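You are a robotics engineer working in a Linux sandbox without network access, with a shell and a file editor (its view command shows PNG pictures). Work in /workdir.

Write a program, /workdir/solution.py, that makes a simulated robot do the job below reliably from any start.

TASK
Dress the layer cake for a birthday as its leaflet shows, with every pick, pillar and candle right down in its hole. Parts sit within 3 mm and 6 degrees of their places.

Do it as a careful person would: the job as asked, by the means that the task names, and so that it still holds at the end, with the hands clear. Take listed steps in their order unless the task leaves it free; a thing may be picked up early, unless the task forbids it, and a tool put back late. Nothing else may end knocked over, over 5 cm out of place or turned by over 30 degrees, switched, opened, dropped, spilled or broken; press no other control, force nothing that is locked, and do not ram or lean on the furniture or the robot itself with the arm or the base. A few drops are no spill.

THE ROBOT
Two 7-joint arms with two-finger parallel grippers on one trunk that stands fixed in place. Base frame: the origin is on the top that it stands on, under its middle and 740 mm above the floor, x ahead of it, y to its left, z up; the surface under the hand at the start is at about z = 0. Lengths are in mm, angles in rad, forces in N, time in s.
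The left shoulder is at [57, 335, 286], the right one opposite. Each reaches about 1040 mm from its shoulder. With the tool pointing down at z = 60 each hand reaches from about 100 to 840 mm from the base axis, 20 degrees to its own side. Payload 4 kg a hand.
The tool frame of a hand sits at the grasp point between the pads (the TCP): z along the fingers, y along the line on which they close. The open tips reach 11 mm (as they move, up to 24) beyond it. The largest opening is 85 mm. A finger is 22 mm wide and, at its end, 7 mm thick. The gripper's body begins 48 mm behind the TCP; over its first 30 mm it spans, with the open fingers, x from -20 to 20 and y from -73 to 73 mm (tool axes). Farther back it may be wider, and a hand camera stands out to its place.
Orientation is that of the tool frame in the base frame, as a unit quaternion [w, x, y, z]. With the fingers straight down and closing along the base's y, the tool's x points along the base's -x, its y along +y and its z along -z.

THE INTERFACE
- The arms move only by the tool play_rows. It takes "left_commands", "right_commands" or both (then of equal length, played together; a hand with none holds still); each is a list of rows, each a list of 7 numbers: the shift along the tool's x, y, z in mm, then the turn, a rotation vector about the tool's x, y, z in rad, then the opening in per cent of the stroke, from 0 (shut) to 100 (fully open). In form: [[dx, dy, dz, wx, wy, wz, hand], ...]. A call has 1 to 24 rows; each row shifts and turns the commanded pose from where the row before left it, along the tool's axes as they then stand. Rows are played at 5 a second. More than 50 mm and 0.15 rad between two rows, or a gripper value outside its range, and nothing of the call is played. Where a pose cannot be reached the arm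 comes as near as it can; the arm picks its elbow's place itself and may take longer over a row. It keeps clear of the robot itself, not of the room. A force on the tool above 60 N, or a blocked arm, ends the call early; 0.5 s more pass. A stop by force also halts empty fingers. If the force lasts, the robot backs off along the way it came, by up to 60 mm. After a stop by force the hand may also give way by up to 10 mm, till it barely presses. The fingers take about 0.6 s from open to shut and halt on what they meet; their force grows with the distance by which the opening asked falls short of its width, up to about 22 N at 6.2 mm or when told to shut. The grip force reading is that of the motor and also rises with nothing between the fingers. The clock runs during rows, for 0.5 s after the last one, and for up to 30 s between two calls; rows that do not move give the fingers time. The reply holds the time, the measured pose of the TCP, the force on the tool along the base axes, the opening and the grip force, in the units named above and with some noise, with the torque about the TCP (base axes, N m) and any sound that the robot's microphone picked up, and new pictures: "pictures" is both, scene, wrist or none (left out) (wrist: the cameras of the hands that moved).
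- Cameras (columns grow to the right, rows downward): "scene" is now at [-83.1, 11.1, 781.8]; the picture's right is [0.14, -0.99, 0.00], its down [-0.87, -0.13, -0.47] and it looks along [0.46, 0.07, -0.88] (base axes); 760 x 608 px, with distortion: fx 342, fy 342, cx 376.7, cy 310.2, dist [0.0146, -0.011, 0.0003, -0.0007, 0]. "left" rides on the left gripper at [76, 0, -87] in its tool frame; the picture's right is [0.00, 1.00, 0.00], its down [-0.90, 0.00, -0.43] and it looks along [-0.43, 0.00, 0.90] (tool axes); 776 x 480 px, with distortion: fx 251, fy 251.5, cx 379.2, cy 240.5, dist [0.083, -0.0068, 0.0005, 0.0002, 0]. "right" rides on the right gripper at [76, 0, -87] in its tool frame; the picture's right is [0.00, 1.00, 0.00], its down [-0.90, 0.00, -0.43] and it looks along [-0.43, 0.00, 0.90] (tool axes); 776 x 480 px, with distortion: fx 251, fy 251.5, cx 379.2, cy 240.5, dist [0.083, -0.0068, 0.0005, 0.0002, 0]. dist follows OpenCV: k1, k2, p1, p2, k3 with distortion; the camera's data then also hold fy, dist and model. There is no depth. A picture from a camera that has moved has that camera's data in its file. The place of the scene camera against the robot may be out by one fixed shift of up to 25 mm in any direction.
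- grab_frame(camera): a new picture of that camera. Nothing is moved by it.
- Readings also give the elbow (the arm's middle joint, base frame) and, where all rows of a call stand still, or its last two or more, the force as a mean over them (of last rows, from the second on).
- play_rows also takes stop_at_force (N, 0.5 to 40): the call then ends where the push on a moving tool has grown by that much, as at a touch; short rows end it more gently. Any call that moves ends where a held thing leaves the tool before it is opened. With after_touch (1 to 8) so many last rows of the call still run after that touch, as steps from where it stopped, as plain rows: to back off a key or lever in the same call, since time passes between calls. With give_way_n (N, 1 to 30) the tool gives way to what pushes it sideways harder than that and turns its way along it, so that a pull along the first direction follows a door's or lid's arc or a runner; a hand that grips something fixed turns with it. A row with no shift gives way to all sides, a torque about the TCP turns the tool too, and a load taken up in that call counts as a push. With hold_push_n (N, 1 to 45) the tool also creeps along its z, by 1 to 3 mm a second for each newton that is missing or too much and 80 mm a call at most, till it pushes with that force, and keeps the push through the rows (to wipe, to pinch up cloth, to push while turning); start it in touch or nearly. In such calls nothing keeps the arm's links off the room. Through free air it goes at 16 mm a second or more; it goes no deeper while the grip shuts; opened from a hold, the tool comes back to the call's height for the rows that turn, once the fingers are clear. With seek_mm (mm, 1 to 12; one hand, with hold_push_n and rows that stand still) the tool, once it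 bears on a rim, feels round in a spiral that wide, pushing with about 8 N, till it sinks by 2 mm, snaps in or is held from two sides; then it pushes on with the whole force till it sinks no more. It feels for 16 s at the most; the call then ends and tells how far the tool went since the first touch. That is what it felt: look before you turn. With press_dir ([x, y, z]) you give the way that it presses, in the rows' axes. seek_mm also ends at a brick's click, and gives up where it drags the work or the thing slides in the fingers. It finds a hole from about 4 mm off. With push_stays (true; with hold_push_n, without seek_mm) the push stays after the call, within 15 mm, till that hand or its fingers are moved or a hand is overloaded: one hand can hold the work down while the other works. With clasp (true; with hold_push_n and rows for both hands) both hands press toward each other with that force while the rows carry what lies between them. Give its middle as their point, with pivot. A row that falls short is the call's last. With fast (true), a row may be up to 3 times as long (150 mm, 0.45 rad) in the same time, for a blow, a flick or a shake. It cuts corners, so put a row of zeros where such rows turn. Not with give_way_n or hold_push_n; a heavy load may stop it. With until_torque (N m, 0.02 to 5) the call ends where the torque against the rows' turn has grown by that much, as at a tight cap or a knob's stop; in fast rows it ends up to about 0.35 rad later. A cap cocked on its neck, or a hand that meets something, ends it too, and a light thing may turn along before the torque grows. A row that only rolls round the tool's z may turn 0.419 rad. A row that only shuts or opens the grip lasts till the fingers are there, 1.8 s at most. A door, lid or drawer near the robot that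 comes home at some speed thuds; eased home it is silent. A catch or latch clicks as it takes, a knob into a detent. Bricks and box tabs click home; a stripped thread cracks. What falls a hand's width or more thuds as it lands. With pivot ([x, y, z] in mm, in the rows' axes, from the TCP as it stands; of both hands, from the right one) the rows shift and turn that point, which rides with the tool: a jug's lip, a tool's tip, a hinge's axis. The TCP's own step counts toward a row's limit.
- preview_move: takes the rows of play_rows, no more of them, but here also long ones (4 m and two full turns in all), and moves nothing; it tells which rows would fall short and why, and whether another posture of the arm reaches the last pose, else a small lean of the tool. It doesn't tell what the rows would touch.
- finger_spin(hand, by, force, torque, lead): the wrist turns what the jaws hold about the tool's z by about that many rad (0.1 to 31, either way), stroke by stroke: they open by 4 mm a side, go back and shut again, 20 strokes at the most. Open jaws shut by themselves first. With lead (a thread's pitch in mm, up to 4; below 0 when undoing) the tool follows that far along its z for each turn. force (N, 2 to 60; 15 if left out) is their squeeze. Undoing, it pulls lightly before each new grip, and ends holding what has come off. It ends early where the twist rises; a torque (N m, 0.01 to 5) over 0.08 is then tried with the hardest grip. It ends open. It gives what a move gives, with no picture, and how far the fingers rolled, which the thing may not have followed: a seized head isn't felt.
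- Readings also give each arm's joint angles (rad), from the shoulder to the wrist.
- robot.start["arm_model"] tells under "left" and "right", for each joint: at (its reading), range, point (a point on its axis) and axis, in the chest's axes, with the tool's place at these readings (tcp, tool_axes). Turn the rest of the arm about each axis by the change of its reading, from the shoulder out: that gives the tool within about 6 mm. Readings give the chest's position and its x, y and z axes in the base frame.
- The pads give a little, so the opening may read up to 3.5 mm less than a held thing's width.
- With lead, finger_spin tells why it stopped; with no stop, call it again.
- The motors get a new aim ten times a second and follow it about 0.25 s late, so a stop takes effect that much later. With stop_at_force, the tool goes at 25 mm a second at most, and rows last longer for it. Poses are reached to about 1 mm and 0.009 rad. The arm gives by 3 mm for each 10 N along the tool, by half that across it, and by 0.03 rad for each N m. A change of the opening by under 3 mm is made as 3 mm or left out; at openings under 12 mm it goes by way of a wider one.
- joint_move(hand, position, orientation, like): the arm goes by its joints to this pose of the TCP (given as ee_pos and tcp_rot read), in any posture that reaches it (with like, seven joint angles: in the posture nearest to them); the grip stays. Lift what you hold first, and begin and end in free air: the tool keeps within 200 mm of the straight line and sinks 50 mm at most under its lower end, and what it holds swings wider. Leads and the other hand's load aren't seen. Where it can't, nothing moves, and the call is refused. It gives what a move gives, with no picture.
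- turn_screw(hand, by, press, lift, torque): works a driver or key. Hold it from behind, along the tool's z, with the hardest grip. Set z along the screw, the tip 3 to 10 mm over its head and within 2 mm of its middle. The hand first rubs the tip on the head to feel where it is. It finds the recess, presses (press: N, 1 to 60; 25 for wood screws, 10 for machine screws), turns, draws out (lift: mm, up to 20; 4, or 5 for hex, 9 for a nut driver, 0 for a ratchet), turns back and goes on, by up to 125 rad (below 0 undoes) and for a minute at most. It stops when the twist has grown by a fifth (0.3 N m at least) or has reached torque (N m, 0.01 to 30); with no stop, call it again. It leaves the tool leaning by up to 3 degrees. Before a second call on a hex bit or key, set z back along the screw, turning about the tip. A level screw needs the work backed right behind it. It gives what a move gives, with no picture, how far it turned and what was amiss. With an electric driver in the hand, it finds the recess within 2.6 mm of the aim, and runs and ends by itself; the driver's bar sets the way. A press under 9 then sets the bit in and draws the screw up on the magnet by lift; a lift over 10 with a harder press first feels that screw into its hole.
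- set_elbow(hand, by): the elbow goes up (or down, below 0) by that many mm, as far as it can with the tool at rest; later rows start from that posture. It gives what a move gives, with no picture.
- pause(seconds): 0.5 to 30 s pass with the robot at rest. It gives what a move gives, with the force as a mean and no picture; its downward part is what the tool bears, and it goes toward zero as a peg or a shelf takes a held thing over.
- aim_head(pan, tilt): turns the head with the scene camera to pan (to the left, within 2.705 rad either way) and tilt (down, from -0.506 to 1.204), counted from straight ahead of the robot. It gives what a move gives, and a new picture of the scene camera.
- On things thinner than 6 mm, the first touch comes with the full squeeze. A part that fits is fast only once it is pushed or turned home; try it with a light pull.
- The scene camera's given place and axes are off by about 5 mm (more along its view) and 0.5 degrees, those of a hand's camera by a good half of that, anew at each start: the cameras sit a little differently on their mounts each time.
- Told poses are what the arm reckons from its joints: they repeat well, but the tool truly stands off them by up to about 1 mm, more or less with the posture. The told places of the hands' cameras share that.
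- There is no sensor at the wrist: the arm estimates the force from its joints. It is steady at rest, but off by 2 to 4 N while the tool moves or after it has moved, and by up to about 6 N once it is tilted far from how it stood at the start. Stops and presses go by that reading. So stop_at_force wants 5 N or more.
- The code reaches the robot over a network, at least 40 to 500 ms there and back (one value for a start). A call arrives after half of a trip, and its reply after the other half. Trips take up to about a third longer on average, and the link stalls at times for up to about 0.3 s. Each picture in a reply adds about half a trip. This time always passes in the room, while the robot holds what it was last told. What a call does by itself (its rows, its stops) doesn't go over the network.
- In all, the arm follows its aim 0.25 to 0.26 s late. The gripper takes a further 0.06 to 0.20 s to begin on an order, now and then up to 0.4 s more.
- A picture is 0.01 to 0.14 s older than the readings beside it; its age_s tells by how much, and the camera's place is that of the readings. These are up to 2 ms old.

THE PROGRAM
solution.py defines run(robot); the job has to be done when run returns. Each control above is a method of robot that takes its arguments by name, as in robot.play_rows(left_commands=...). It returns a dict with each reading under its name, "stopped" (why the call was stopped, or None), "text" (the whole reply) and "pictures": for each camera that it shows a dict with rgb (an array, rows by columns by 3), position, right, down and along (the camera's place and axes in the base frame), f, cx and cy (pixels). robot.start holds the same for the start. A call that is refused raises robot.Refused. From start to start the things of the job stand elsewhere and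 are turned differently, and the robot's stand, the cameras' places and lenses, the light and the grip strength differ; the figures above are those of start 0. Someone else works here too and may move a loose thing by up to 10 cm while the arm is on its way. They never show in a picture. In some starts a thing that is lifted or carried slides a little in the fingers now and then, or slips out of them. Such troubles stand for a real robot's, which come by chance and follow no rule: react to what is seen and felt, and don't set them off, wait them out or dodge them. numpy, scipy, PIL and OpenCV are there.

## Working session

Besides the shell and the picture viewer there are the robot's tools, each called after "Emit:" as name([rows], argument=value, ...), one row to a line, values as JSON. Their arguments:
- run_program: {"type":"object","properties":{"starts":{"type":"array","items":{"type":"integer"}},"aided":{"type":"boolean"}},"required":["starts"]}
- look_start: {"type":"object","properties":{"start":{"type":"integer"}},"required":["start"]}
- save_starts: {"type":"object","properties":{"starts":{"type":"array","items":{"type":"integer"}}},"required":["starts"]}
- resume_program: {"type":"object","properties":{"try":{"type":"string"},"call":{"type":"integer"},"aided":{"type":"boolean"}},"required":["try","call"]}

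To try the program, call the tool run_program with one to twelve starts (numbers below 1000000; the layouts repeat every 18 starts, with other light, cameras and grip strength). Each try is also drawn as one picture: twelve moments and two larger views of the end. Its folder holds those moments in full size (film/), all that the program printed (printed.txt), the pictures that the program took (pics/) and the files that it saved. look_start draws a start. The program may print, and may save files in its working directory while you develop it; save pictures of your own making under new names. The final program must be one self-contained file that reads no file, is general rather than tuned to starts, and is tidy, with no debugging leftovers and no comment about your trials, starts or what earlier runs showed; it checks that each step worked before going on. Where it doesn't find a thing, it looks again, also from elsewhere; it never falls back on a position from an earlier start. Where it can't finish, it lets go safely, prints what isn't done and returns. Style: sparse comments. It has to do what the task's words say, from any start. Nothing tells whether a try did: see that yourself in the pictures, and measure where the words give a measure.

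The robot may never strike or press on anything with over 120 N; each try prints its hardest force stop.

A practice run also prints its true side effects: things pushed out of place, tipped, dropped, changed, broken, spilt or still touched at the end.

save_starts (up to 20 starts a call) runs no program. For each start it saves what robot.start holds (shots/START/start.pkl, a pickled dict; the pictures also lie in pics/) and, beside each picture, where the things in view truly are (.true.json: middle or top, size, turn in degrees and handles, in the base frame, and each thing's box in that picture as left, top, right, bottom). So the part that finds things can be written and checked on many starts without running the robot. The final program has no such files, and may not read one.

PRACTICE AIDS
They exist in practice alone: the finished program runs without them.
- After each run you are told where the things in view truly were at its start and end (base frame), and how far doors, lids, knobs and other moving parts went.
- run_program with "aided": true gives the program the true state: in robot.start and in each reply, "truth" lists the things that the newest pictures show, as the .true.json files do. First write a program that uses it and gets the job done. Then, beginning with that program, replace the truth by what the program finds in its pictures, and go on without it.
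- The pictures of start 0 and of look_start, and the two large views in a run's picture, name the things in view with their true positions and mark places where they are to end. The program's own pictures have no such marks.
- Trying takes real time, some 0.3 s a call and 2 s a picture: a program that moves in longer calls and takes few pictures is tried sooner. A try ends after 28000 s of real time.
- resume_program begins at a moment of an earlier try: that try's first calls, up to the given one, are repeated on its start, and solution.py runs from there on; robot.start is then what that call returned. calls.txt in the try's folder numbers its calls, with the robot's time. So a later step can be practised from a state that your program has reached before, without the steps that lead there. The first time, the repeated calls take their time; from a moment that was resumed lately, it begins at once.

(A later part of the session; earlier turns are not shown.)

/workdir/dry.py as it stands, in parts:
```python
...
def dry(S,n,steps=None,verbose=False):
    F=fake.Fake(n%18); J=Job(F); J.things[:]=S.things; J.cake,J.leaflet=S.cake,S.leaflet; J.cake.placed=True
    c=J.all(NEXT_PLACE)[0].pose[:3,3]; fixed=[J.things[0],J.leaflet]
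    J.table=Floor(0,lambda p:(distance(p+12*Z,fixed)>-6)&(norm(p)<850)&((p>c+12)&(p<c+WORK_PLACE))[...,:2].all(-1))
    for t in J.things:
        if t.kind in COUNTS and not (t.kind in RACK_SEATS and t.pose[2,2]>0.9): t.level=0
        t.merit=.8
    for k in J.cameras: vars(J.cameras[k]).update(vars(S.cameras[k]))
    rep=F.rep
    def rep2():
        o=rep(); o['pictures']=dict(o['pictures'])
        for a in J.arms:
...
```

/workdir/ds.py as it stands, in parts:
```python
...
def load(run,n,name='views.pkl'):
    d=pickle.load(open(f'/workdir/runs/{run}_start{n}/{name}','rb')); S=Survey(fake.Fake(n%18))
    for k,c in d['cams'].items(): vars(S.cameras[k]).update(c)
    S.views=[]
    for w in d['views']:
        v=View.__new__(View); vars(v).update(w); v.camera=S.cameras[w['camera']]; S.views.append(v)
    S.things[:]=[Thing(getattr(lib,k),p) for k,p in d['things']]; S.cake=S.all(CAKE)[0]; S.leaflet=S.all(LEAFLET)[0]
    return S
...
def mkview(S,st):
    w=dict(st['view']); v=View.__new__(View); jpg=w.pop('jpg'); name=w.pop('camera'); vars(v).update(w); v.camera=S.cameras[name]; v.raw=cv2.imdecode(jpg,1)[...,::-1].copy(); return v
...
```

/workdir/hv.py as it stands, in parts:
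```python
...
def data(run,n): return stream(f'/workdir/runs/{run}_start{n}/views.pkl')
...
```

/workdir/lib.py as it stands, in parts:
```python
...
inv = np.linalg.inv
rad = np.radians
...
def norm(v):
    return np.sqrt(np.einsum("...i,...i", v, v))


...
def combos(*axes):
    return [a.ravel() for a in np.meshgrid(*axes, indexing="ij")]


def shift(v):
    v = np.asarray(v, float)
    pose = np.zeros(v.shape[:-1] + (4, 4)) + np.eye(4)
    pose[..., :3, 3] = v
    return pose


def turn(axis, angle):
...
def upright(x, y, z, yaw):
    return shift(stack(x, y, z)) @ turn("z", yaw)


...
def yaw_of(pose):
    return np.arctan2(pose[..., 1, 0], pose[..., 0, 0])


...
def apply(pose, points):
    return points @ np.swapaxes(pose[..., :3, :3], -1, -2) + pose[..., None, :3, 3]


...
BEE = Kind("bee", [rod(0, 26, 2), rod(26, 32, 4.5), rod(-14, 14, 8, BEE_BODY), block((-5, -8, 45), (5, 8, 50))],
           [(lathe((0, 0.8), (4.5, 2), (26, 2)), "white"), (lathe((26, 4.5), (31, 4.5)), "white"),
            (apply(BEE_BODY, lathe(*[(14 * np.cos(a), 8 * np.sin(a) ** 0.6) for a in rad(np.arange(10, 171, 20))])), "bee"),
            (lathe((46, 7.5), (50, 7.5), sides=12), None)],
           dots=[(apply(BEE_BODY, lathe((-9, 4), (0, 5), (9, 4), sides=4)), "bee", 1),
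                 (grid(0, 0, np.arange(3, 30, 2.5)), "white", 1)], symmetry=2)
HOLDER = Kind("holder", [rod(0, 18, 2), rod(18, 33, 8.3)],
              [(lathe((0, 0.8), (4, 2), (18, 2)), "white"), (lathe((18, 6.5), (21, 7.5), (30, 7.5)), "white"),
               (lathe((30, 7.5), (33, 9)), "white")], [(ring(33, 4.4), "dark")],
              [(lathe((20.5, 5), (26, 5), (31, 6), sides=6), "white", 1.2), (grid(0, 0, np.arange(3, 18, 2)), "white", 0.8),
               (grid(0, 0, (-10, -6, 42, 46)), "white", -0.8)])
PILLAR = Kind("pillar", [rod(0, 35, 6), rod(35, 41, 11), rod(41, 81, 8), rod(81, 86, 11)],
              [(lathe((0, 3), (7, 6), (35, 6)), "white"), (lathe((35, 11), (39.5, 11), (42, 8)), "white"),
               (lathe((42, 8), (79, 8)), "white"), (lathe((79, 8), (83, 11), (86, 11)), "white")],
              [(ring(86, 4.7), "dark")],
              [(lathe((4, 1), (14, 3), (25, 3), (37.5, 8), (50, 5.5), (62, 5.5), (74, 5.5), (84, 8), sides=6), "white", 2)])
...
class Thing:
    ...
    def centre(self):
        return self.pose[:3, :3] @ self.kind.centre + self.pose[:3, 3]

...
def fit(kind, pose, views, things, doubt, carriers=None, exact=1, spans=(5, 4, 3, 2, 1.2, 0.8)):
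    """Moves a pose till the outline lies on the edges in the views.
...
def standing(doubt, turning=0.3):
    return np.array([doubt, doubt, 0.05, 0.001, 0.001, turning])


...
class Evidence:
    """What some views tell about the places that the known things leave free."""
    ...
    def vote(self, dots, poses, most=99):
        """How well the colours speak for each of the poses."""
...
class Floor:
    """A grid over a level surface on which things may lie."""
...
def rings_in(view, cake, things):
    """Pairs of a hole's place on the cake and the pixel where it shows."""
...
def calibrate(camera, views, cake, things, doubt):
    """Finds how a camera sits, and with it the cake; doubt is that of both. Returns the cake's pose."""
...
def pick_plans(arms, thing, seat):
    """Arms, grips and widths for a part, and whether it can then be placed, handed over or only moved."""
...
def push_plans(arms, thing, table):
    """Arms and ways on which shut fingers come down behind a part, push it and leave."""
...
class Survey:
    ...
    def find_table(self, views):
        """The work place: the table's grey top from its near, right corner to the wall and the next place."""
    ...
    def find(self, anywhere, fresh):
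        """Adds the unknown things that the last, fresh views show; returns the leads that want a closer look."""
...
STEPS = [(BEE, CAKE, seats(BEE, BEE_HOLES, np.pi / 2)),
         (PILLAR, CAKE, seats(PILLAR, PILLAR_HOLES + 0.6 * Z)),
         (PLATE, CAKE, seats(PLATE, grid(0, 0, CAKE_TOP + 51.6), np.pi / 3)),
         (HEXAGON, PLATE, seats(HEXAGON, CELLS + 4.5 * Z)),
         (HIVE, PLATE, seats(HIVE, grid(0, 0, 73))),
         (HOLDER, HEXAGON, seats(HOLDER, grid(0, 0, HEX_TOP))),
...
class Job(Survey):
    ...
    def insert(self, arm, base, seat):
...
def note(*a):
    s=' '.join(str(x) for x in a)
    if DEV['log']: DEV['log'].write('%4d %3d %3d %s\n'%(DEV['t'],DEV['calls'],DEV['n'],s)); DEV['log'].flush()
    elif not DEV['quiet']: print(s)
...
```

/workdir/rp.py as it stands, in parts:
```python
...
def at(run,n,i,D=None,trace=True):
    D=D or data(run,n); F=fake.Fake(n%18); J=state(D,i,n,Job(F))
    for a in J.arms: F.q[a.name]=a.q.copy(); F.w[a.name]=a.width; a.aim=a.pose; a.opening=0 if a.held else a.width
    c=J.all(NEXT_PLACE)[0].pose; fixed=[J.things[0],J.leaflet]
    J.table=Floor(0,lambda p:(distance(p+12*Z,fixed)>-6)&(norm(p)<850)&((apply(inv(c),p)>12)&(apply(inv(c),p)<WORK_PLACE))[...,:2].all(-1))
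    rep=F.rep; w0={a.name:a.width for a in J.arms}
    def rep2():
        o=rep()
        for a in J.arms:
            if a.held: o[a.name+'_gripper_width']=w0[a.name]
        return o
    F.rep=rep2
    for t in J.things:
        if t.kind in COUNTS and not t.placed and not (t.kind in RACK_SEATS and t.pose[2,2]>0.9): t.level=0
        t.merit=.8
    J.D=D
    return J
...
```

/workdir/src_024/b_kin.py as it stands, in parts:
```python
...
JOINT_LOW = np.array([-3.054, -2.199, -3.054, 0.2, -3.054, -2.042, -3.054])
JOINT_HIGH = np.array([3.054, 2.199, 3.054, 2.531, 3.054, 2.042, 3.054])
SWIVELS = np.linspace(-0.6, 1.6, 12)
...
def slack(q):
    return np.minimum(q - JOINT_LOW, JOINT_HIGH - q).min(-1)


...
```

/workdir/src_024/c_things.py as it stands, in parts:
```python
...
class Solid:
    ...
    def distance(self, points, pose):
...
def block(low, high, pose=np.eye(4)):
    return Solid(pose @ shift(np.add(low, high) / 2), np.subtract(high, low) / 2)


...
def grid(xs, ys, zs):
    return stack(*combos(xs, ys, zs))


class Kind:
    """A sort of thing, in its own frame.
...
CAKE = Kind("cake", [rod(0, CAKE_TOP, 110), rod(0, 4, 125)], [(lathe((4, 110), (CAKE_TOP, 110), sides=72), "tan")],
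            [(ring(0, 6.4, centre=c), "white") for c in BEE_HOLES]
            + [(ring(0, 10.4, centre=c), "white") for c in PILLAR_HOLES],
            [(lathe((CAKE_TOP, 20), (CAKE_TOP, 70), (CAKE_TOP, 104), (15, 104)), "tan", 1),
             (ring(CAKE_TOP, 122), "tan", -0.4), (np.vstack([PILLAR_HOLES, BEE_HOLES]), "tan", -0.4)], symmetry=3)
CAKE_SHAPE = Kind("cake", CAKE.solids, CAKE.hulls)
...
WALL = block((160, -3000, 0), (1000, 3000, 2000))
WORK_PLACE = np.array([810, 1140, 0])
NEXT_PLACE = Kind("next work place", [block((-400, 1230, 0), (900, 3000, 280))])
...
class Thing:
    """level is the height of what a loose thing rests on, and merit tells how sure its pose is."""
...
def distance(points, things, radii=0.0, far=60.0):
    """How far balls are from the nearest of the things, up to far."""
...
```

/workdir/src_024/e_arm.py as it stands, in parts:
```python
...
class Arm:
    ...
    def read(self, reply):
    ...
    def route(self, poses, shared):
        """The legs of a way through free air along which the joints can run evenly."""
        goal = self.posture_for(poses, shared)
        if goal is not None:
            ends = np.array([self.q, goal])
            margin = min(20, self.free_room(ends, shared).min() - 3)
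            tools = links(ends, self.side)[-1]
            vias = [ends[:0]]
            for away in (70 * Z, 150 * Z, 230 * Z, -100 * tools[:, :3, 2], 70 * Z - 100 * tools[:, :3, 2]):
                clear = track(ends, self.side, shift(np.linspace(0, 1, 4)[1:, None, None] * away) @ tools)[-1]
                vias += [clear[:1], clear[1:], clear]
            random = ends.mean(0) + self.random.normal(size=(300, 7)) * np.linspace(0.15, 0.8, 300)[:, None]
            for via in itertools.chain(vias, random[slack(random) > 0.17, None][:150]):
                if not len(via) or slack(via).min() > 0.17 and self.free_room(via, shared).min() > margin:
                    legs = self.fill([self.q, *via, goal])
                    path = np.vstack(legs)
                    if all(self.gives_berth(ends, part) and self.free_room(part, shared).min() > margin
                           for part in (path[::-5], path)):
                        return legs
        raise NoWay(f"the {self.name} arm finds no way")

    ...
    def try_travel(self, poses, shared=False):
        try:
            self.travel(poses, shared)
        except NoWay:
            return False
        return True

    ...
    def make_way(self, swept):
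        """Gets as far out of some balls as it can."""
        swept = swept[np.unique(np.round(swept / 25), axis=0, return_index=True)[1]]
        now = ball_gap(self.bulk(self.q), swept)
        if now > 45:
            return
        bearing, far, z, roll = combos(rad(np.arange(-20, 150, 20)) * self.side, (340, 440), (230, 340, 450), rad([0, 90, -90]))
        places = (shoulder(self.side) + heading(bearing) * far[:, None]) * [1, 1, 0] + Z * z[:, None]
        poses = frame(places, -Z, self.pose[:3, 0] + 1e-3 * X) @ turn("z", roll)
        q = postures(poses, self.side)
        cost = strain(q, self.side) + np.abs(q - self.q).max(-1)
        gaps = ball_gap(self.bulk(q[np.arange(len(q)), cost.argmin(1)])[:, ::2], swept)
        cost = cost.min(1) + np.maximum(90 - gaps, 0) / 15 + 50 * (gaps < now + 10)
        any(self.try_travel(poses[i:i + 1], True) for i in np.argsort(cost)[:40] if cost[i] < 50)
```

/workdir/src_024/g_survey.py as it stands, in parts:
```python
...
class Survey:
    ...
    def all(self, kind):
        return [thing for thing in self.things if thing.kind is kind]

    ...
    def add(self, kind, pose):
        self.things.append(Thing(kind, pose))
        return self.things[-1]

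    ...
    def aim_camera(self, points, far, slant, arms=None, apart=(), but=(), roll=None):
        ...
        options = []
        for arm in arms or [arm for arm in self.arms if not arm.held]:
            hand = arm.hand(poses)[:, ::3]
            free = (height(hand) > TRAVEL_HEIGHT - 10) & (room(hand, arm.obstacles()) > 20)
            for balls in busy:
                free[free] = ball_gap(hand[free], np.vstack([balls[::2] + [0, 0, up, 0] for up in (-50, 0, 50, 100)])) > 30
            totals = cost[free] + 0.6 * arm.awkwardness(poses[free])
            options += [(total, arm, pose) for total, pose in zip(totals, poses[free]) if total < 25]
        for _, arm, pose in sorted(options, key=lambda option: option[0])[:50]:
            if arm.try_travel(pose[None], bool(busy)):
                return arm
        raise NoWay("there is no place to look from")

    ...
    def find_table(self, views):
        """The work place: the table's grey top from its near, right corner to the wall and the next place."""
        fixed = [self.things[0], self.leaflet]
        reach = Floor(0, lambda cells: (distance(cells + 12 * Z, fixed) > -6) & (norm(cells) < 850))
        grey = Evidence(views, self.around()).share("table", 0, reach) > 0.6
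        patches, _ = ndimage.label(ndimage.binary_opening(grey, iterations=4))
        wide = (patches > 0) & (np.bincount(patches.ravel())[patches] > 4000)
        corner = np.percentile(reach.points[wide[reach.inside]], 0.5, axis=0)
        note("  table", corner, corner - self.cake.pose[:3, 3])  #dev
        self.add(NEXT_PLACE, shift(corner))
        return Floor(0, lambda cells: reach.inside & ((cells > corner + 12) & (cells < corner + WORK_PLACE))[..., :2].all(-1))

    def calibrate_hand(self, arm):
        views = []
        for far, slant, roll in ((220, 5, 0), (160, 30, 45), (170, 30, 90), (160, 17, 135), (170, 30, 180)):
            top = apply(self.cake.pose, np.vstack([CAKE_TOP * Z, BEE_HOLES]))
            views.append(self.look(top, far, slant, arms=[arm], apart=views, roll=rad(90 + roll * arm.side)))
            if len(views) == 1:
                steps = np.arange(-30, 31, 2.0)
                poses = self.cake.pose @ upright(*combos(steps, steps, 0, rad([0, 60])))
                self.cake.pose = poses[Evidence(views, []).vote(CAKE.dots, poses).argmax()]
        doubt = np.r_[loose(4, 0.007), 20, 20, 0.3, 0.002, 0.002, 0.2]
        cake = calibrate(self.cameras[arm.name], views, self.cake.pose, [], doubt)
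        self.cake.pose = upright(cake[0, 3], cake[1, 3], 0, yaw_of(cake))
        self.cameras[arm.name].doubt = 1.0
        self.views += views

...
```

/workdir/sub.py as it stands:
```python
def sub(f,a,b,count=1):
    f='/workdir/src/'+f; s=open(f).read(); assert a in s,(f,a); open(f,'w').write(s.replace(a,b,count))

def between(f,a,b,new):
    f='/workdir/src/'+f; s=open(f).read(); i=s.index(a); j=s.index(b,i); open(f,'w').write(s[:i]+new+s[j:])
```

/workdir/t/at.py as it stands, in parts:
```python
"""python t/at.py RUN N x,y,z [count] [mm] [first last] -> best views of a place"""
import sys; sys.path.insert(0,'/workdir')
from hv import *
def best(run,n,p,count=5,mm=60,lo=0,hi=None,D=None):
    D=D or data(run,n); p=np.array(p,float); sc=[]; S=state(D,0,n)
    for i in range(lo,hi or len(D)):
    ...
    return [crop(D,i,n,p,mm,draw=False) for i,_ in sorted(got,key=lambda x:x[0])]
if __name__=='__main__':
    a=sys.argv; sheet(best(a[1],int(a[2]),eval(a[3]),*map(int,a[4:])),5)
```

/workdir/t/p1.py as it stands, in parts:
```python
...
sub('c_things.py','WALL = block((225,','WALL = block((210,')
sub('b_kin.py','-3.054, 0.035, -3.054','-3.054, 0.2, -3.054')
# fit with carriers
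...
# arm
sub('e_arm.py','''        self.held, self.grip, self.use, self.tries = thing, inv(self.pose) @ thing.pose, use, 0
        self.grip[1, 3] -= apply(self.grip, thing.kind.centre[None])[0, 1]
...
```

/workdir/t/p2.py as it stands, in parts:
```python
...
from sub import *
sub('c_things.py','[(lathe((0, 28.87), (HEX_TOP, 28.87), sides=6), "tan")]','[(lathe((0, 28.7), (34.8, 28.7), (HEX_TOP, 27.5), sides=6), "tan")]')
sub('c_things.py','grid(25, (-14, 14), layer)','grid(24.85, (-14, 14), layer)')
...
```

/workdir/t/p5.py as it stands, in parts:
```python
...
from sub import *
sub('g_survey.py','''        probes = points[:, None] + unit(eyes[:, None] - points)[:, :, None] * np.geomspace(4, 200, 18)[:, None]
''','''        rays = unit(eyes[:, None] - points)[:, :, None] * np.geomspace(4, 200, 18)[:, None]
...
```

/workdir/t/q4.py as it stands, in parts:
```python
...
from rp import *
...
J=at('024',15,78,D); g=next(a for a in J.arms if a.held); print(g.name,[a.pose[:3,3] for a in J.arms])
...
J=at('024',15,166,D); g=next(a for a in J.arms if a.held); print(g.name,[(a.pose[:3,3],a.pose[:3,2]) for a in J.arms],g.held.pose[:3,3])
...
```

View /workdir/v/a.png

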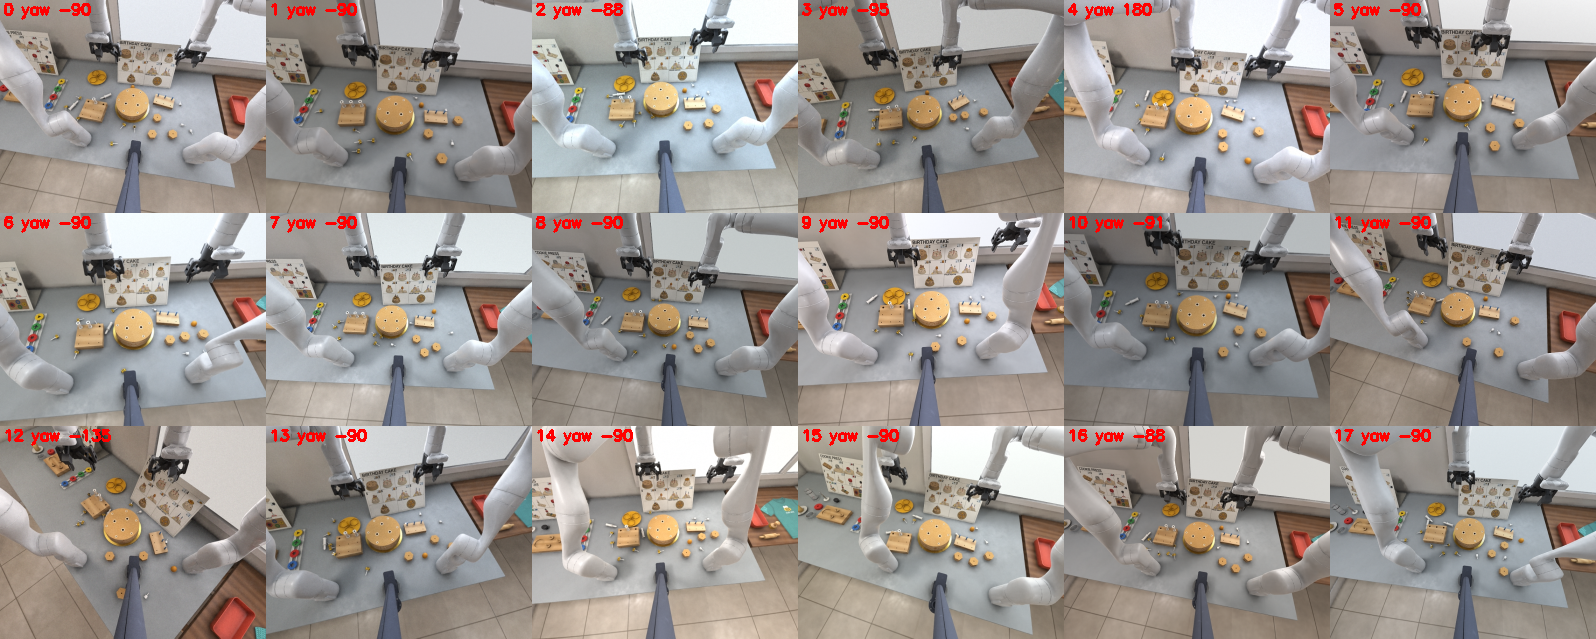

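```bash
cd /workdir && python - <<'E'
from sub import *
between('g_survey.py','''        corner = np.percentile(''','''    def calibrate_hand''','''        axes = turn("z", yaw_of(self.leaflet.pose))
        corner = axes @ shift(np.percentile(apply(inv(axes), reach.points[wide[reach.inside]]), 0.5, axis=0))
        note("  table", corner[:3, 3], (inv(corner) @ self.cake.pose)[:3, 3])  #dev
        self.add(NEXT_PLACE, corner)
        work_place = [Thing(WORK_PLACE, corner)]
        return Floor(0, lambda cells: reach.inside & (distance(cells, work_place) < 0))

''')
sub('c_things.py','WORK_PLACE = np.array([810, 1140, 0])','WORK_PLACE = Kind("work place", [block((12, 12, -10), (810, 1140, 10))])')
sub('g_survey.py','''                poses = self.cake.pose @ upright(*combos(steps, steps, 0, rad([0, 60])))
                self.cake.pose = poses[Evidence(views, []).vote(CAKE.dots, poses).argmax()]
''','''                poses = self.cake.pose @ shift(grid(steps, steps, 0))
                pose = poses[Evidence(views, []).vote(CAKE.dots[:2], poses).argmax()]
                self.cake.pose = fit(CAKE_SHAPE, pose, views, [], standing(8, 0.001), spans=(8, 6, 4, 3))[0]
        cake = max(self.cake.pose @ turn("z", rad([0, 60])), key=lambda pose: sum(len(rings_in(view, pose, [])) for view in views))
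''')
sub('g_survey.py','cake = calibrate(self.cameras[arm.name], views, self.cake.pose, [], doubt)','cake = calibrate(self.cameras[arm.name], views, cake, [], doubt)')
sub('g_survey.py','''        for _, arm, pose in sorted(options, key=lambda option: option[0])[:50]:
            if arm.try_travel(pose[None], bool(busy)):
                return arm
''','''        failed = []
        for _, arm, pose in sorted(options, key=lambda option: option[0]):
            if len(failed) < 50 and sum(other is arm and norm(place - pose[:3, 3]) < 70 for other, place in failed) < 3:
                if arm.try_travel(pose[None], bool(busy)):
                    return arm
                failed.append((arm, pose[:3, 3]))
''')
sub('b_kin.py','JOINT_HIGH = np.array([3.054, 2.199','JOINT_HIGH = np.array([1.9, 2.199')
sub('e_arm.py','rad(np.arange(-20, 150, 20))','rad(np.arange(-20, 130, 20))')
sub('e_arm.py','''            for via in itertools.chain(vias, random[slack(random) > 0.17, None][:150]):
''','''            for i, via in enumerate(random[slack(random) > 0.17][:150]):
                vias.append(np.array([clear[0], via, clear[1]]) if i % 2 else via[None])
            for via in vias:
''')
for f in ('rp.py','dry.py'):
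    s=open(f).read()
    s=s.replace("&((apply(inv(c),p)>12)&(apply(inv(c),p)<WORK_PLACE))[...,:2].all(-1)","&(distance(p,[Thing(WORK_PLACE,c)])<0)").replace("&((p>c+12)&(p<c+WORK_PLACE))[...,:2].all(-1)","&(distance(p,[Thing(WORK_PLACE,c)])<0)").replace("c=J.all(NEXT_PLACE)[0].pose[:3,3];","c=J.all(NEXT_PLACE)[0].pose;")
    open(f,'w').write(s)
E
python build.py; python t/q4.py | cut -c1-200 | tail -8; python - <<'E'
import glob,pickle,numpy as np
m=-9
for f in glob.glob('/workdir/runs/024_start*/calls.pkl'):
    q=[]
    with open(f,'rb') as h:
        while True:
            try: o=pickle.load(h)['o']
            except Exception: break
            if 'left_joint angles' in o: q.append([o['left_joint angles'][0],o['right_joint angles'][0]])
    q=np.array(q); print(f[14:25],q.min(0),np.percentile(q,99,axis=0),q.max(0))
E
python t/at.py 024 12 370,210,10 10 70 15 150
```

```text
  FAIL right from [ 500. -329.  230.] [-0. -0. -1.] to [150.  45. 147.] [ 0.76 -0.34 -0.56] True finds no way post True True room [60.  25.1] [60.  25.1] other [260.  56. 194.] aim_camera slack 0.83
  FAIL right from [ 500. -329.  230.] [-0. -0. -1.] to [177.  84. 224.] [ 0.78 -0.03 -0.62] True finds no way post True True room [60.    8.17] [60.    8.17] other [260.  56. 194.] aim_camera slack 0.
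  FAIL right from [ 500. -329.  230.] [-0. -0. -1.] to [173.  78. 223.] [ 0.59  0.26 -0.76] True finds no way post True True room [60.    9.12] [60.    9.12] other [260.  56. 194.] aim_camera slack 0.
  FAIL right from [ 500. -329.  230.] [-0. -0. -1.] to [140. 132. 170.] [ 0.83 -0.08 -0.56] True finds no way post True True room [60.  13.3] [60.  13.3] other [260.  56. 194.] aim_camera slack 0.83
  FAIL right from [ 500. -329.  230.] [-0. -0. -1.] to [177.  84. 224.] [ 0.69 -0.37 -0.62] True finds no way post True True room [60.   27.12] [60.   27.12] other [260.  56. 194.] aim_camera slack 0.
  FAIL right from [ 500. -329.  230.] [-0. -0. -1.] to [120. 110. 151.] [ 0.65 -0.34 -0.68] True finds no way post True True room [60.   32.03] [60.   32.03] other [260.  56. 194.] aim_camera slack 0.
  FAIL right from [ 500. -329.  230.] [-0. -0. -1.] to [333. 131. 207.] [-0.22 -0.29 -0.93] True finds no way post False False room [60.] [60.] other [260.  56. 194.] aim_camera slack 0.83
NoWay('there is no place to look from')
024_start14 [-1.55  -2.424] [1.171 1.171] [1.326 1.293]
024_start16 [-2.135 -2.374] [1.0192 1.562 ] [1.443 1.564]
024_start12 [-2.623 -0.737] [0.841 1.841] [1.468 1.845]
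024_start15 [-2.655 -2.424] [1.194 2.747] [1.445 2.749]
024_start13 [-2.705 -2.491] [1.634   1.38612] [1.635 2.136]
024_start17 [-2.754 -1.473] [1.379  1.7252] [1.417 1.991]
```

View /workdir/v/a.png

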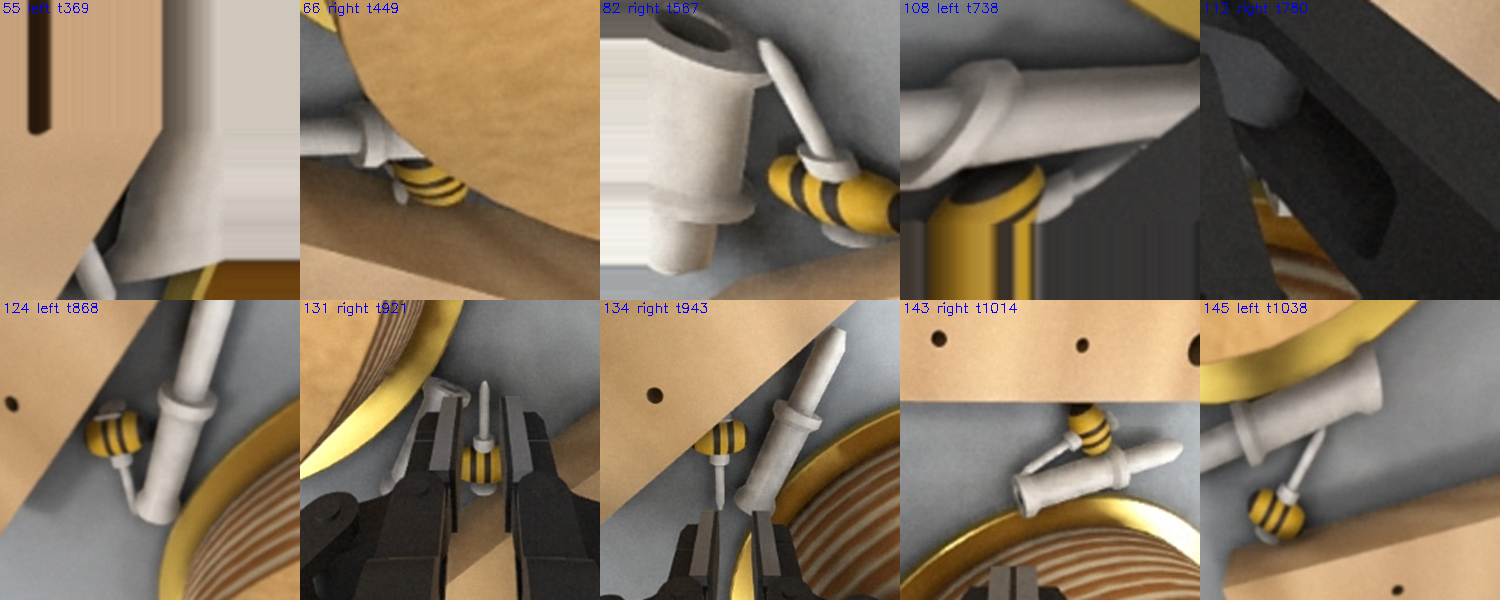

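```bash
cd /workdir && python - <<'E'
from sub import *
sub('b_kin.py','JOINT_HIGH = np.array([1.9, 2.199','JOINT_HIGH = np.array([2.2, 2.199')
E
python build.py; sed -n '/SURVEYED/,/== pillar/p' runs/024_start12/log.txt | grep "==\|plan\|!!\|push\|GAVE" | cut -c1-150 | head -40;  cat > t/q6.py <<'E'
import sys,time; sys.path.insert(0,'/workdir')
from rp import *
D=data('024',12)
def prep(i,views):
    J=at('024',12,i,D)
    J.views=[mkview(J,D[k]) for k in range(3,16)]
    J.things[:]=[t for t in J.things if t.kind is not NEXT_PLACE and not(t.kind is PILLAR and t.centre[0]<0) and t.kind is not HOLDER]
    keep=J.things[:]; J.things[:]=keep[:4]
    J.table=J.find_table(J.views); J.things+=keep[4:]
    J.views=[mkview(J,D[k]) for k in views]
    J.find(False,len(views))
    return J
if __name__=='__main__':
    J=prep(125,[124])
    for t in J.things[4:]: print(t.kind.name,t.centre,np.degrees(yaw_of(t.pose)).round(),t.placed)
    for th in J.things:
        if th.kind in (BEE,PILLAR) and norm(th.centre-[370,210,8])<50:
            t0=time.time()
            seat=J.cake.pose@STEPS[0 if th.kind is BEE else 1][2][0]
            pl=list(itertools.islice(pick_plans(J.arms,th,seat),400))
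            print(th.kind.name,'plans',len(pl),[(a.name,w,u,p[:3,2].round(2)) for a,p,w,u in pl[:3]],time.time()-t0)
            pu=list(itertools.islice(push_plans(J.arms,th,J.table),20))
            print(' pushes',len(pu),[(a.name,w[2][:3,2].round(2),(w[3]-w[2])[:3,3].round()) for a,w in pu[:3]],time.time()-t0)
E
python t/q6.py | cut -c1-400
```

```text
 277  98  44 == bee at [539.3 348.    9.5] yaw 71 tilt 70
 290 101  45   plan left place w 16 gap 15.0 [-0.3 -0.8 -0.6] [10.3  0.  56.9] [-0.3 -0.  -1. ]
 349 151  53 == bee at [379.2 370.6   8. ] yaw 53 tilt 90
 362 155  54   plan left hand over w 4 gap 10.1 [-0. -0. -1.] [-9.8  0.  17.4] [ 1. -0. -0.]
 441 218  66 == bee at [482.2  39.    8. ] yaw -105 tilt 90 TRUE [ 0.8 -0.  -0. ] yaw 75.0 tilt 90
 464 226  68   plan right hand over w 4 gap 4.2 [-0.1 -0.3 -1. ] [-12.7   0.   20.2] [ 1. -0. -0.]
 550 289  82 == bee at [288.7 398.6   5.8] yaw 12 tilt 79 TRUE [0.3 2.4 0.2] yaw -169.0 tilt 79
 575 299  83   push right [ 0.1  0.6 -0.8] [57.  98.7  0. ]
 590 305  84 !!  the right arm did not get there: stopped in row 19 (right hand): the force on the tool changed by as much as was asked; the commanded
 682 337  99 == bee at [311.1 444.3   8. ] yaw 10 tilt 90 TRUE [-0.1  1.7  0. ] yaw -170.0 tilt 90
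 691 340 100   plan left hand over w 4 gap 9.2 [-0.3 -0.  -1. ] [-11.3  -0.   20.4] [ 1.  0. -0.]
 770 404 112 == bee at [311.5 370.9   8. ] yaw -21 tilt 90
 777 406 112   plan right hand over w 4 gap 15.0 [ 0.1  0.2 -1. ] [ 8.  -0.  22.5] [-1.  -0.  -0.3]
 862 472 124 == bee at [362.1 222.3   8. ] yaw 97 tilt 90
 880 480 126   plan right hand over w 4 gap 4.0 [-0.3 -0.  -1. ] [ 8.   0.  22.5] [-1.  -0.  -0.3]
 893 491 128 !!  the right arm did not get there: stopped in row 4 (right hand): the force on the tool changed by as much as was asked; the commanded 
 902 496 129 == bee at [362.1 223.1   8. ] yaw 97 tilt 90
 915 502 130   plan right hand over w 4 gap 2.8 [-0.3 -0.  -1. ] [ 6.6  0.  21.1] [-1.  -0.  -0.3]
 927 511 132 !!  the right arm did not get there: stopped in row 4 (right hand): the force on the tool changed by as much as was asked; the commanded 
 933 514 133 == bee at [361.9 224.3   8. ] yaw 95 tilt 90
 937 515 133   plan right hand over w 4 gap 3.1 [ 0.  -0.1 -1. ] [-11.3   0.   20.4] [1. 0. 0.]
 950 525 135 !!  the right arm did not get there: stopped in row 4 (right hand): the force on the tool changed by as much as was asked; the commanded 
 957 528 136 == bee at [362.  223.8   8. ] yaw 95 tilt 90
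 963 529 136   push right [ 0.3 -0.  -0.9] [ 24. -24.   0.]
 976 535 137 !!  the bee can't be gripped where it is
 991 544 142 == bee at [377.  206.1   8. ] yaw 78 tilt 90
1012 549 143   push right [ 0.3 -0.2 -0.9] [ 29.4 -17.    0. ]
1025 555 144 !!  the bee can't be gripped where it is
1038 562 147 == bee at [393.1 197.3   5.8] yaw 90 tilt 79
1044 564 148 !!  the bee can't be got at
1056 567 149 == bee at [393.8 197.9   5.8] yaw 89 tilt 79
1056 567 149 !!  the bee can't be got at
1056 568 150 == bee at [393.8 197.9   5.8] yaw 89 tilt 79
1056 568 150 !!  the bee can't be got at
1056 569 151 == bee at [393.8 197.9   5.8] yaw 89 tilt 79
1056 569 151 !!  the bee can't be got at
1056 570 152 == bee at [393.8 197.9   5.8] yaw 89 tilt 79
1056 570 152 !!  the bee can't be got at
1056 571 153 == bee at [393.8 197.9   5.8] yaw 89 tilt 79
1056 571 153 !!  the bee can't be got at
  table [-438.5   -61.53    0.  ] [402.74 613.43  -0.55]
  cand pillar 0.67 [383. 197.  11.] -0.02
  cand pillar 0.34 [365. 205.  11.] -0.02
next work place [1233.74 1257.3   140.  ] -45.0 False
rack [439.68 288.75  20.72] 135.0 False
hexagon cake [ 82.65 143.9   18.  ] 34.0 False
hexagon cake [ 94.17 -54.78  17.99] 51.0 False
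hexagon cake [-110.62   55.93   18.  ] 22.0 False
rack [ 187.49 -145.38   14.  ] 105.0 False
bee [362.04 223.61   8.  ] 98.0 False
pillar [474.12 249.81  49.99] 0.0 False
pillar [512.55 288.15  49.97] 0.0 False
candle [ 241.85 -155.36   35.5 ] 0.0 False
candle [ 193.55 -168.76   35.49] -0.0 False
candle [ 145.18 -181.95   35.49] 0.0 False
hive [  32.42 -232.29   17.01] -1.0 False
bee [255.73 176.57  75.78] -165.0 True
bee [191.61 110.66  75.86] -106.0 True
bee [213.86  21.97  76.51] -44.0 True
bee [303.63   1.59  77.11] 15.0 True
bee [368.78  63.88  77.04] 76.0 True
pillar [382.52 196.89  10.89] -18.0 False
bee plans 0 [] 0.30896925926208496
 pushes 10 [('right', array([-0.06,  0.34, -0.94]), array([ 29., -17.,   0.])), ('left', array([-0.06,  0.34, -0.94]), array([ 29., -17.,   0.])), ('left', array([-0.06,  0.34, -0.94]), array([ 29., -17.,   0.]))] 7.170790672302246
pillar plans 0 [] 0.9279582500457764
 pushes 20 [('right', array([-0.07, -0.06, -1.  ]), array([ 81., -81.,   0.])), ('left', array([-0.07, -0.06, -1.  ]), array([ 81., -81.,   0.])), ('right', array([ 0.17, -0.3 , -0.94]), array([ 81., -81.,   0.]))] 6.0497705936431885
```

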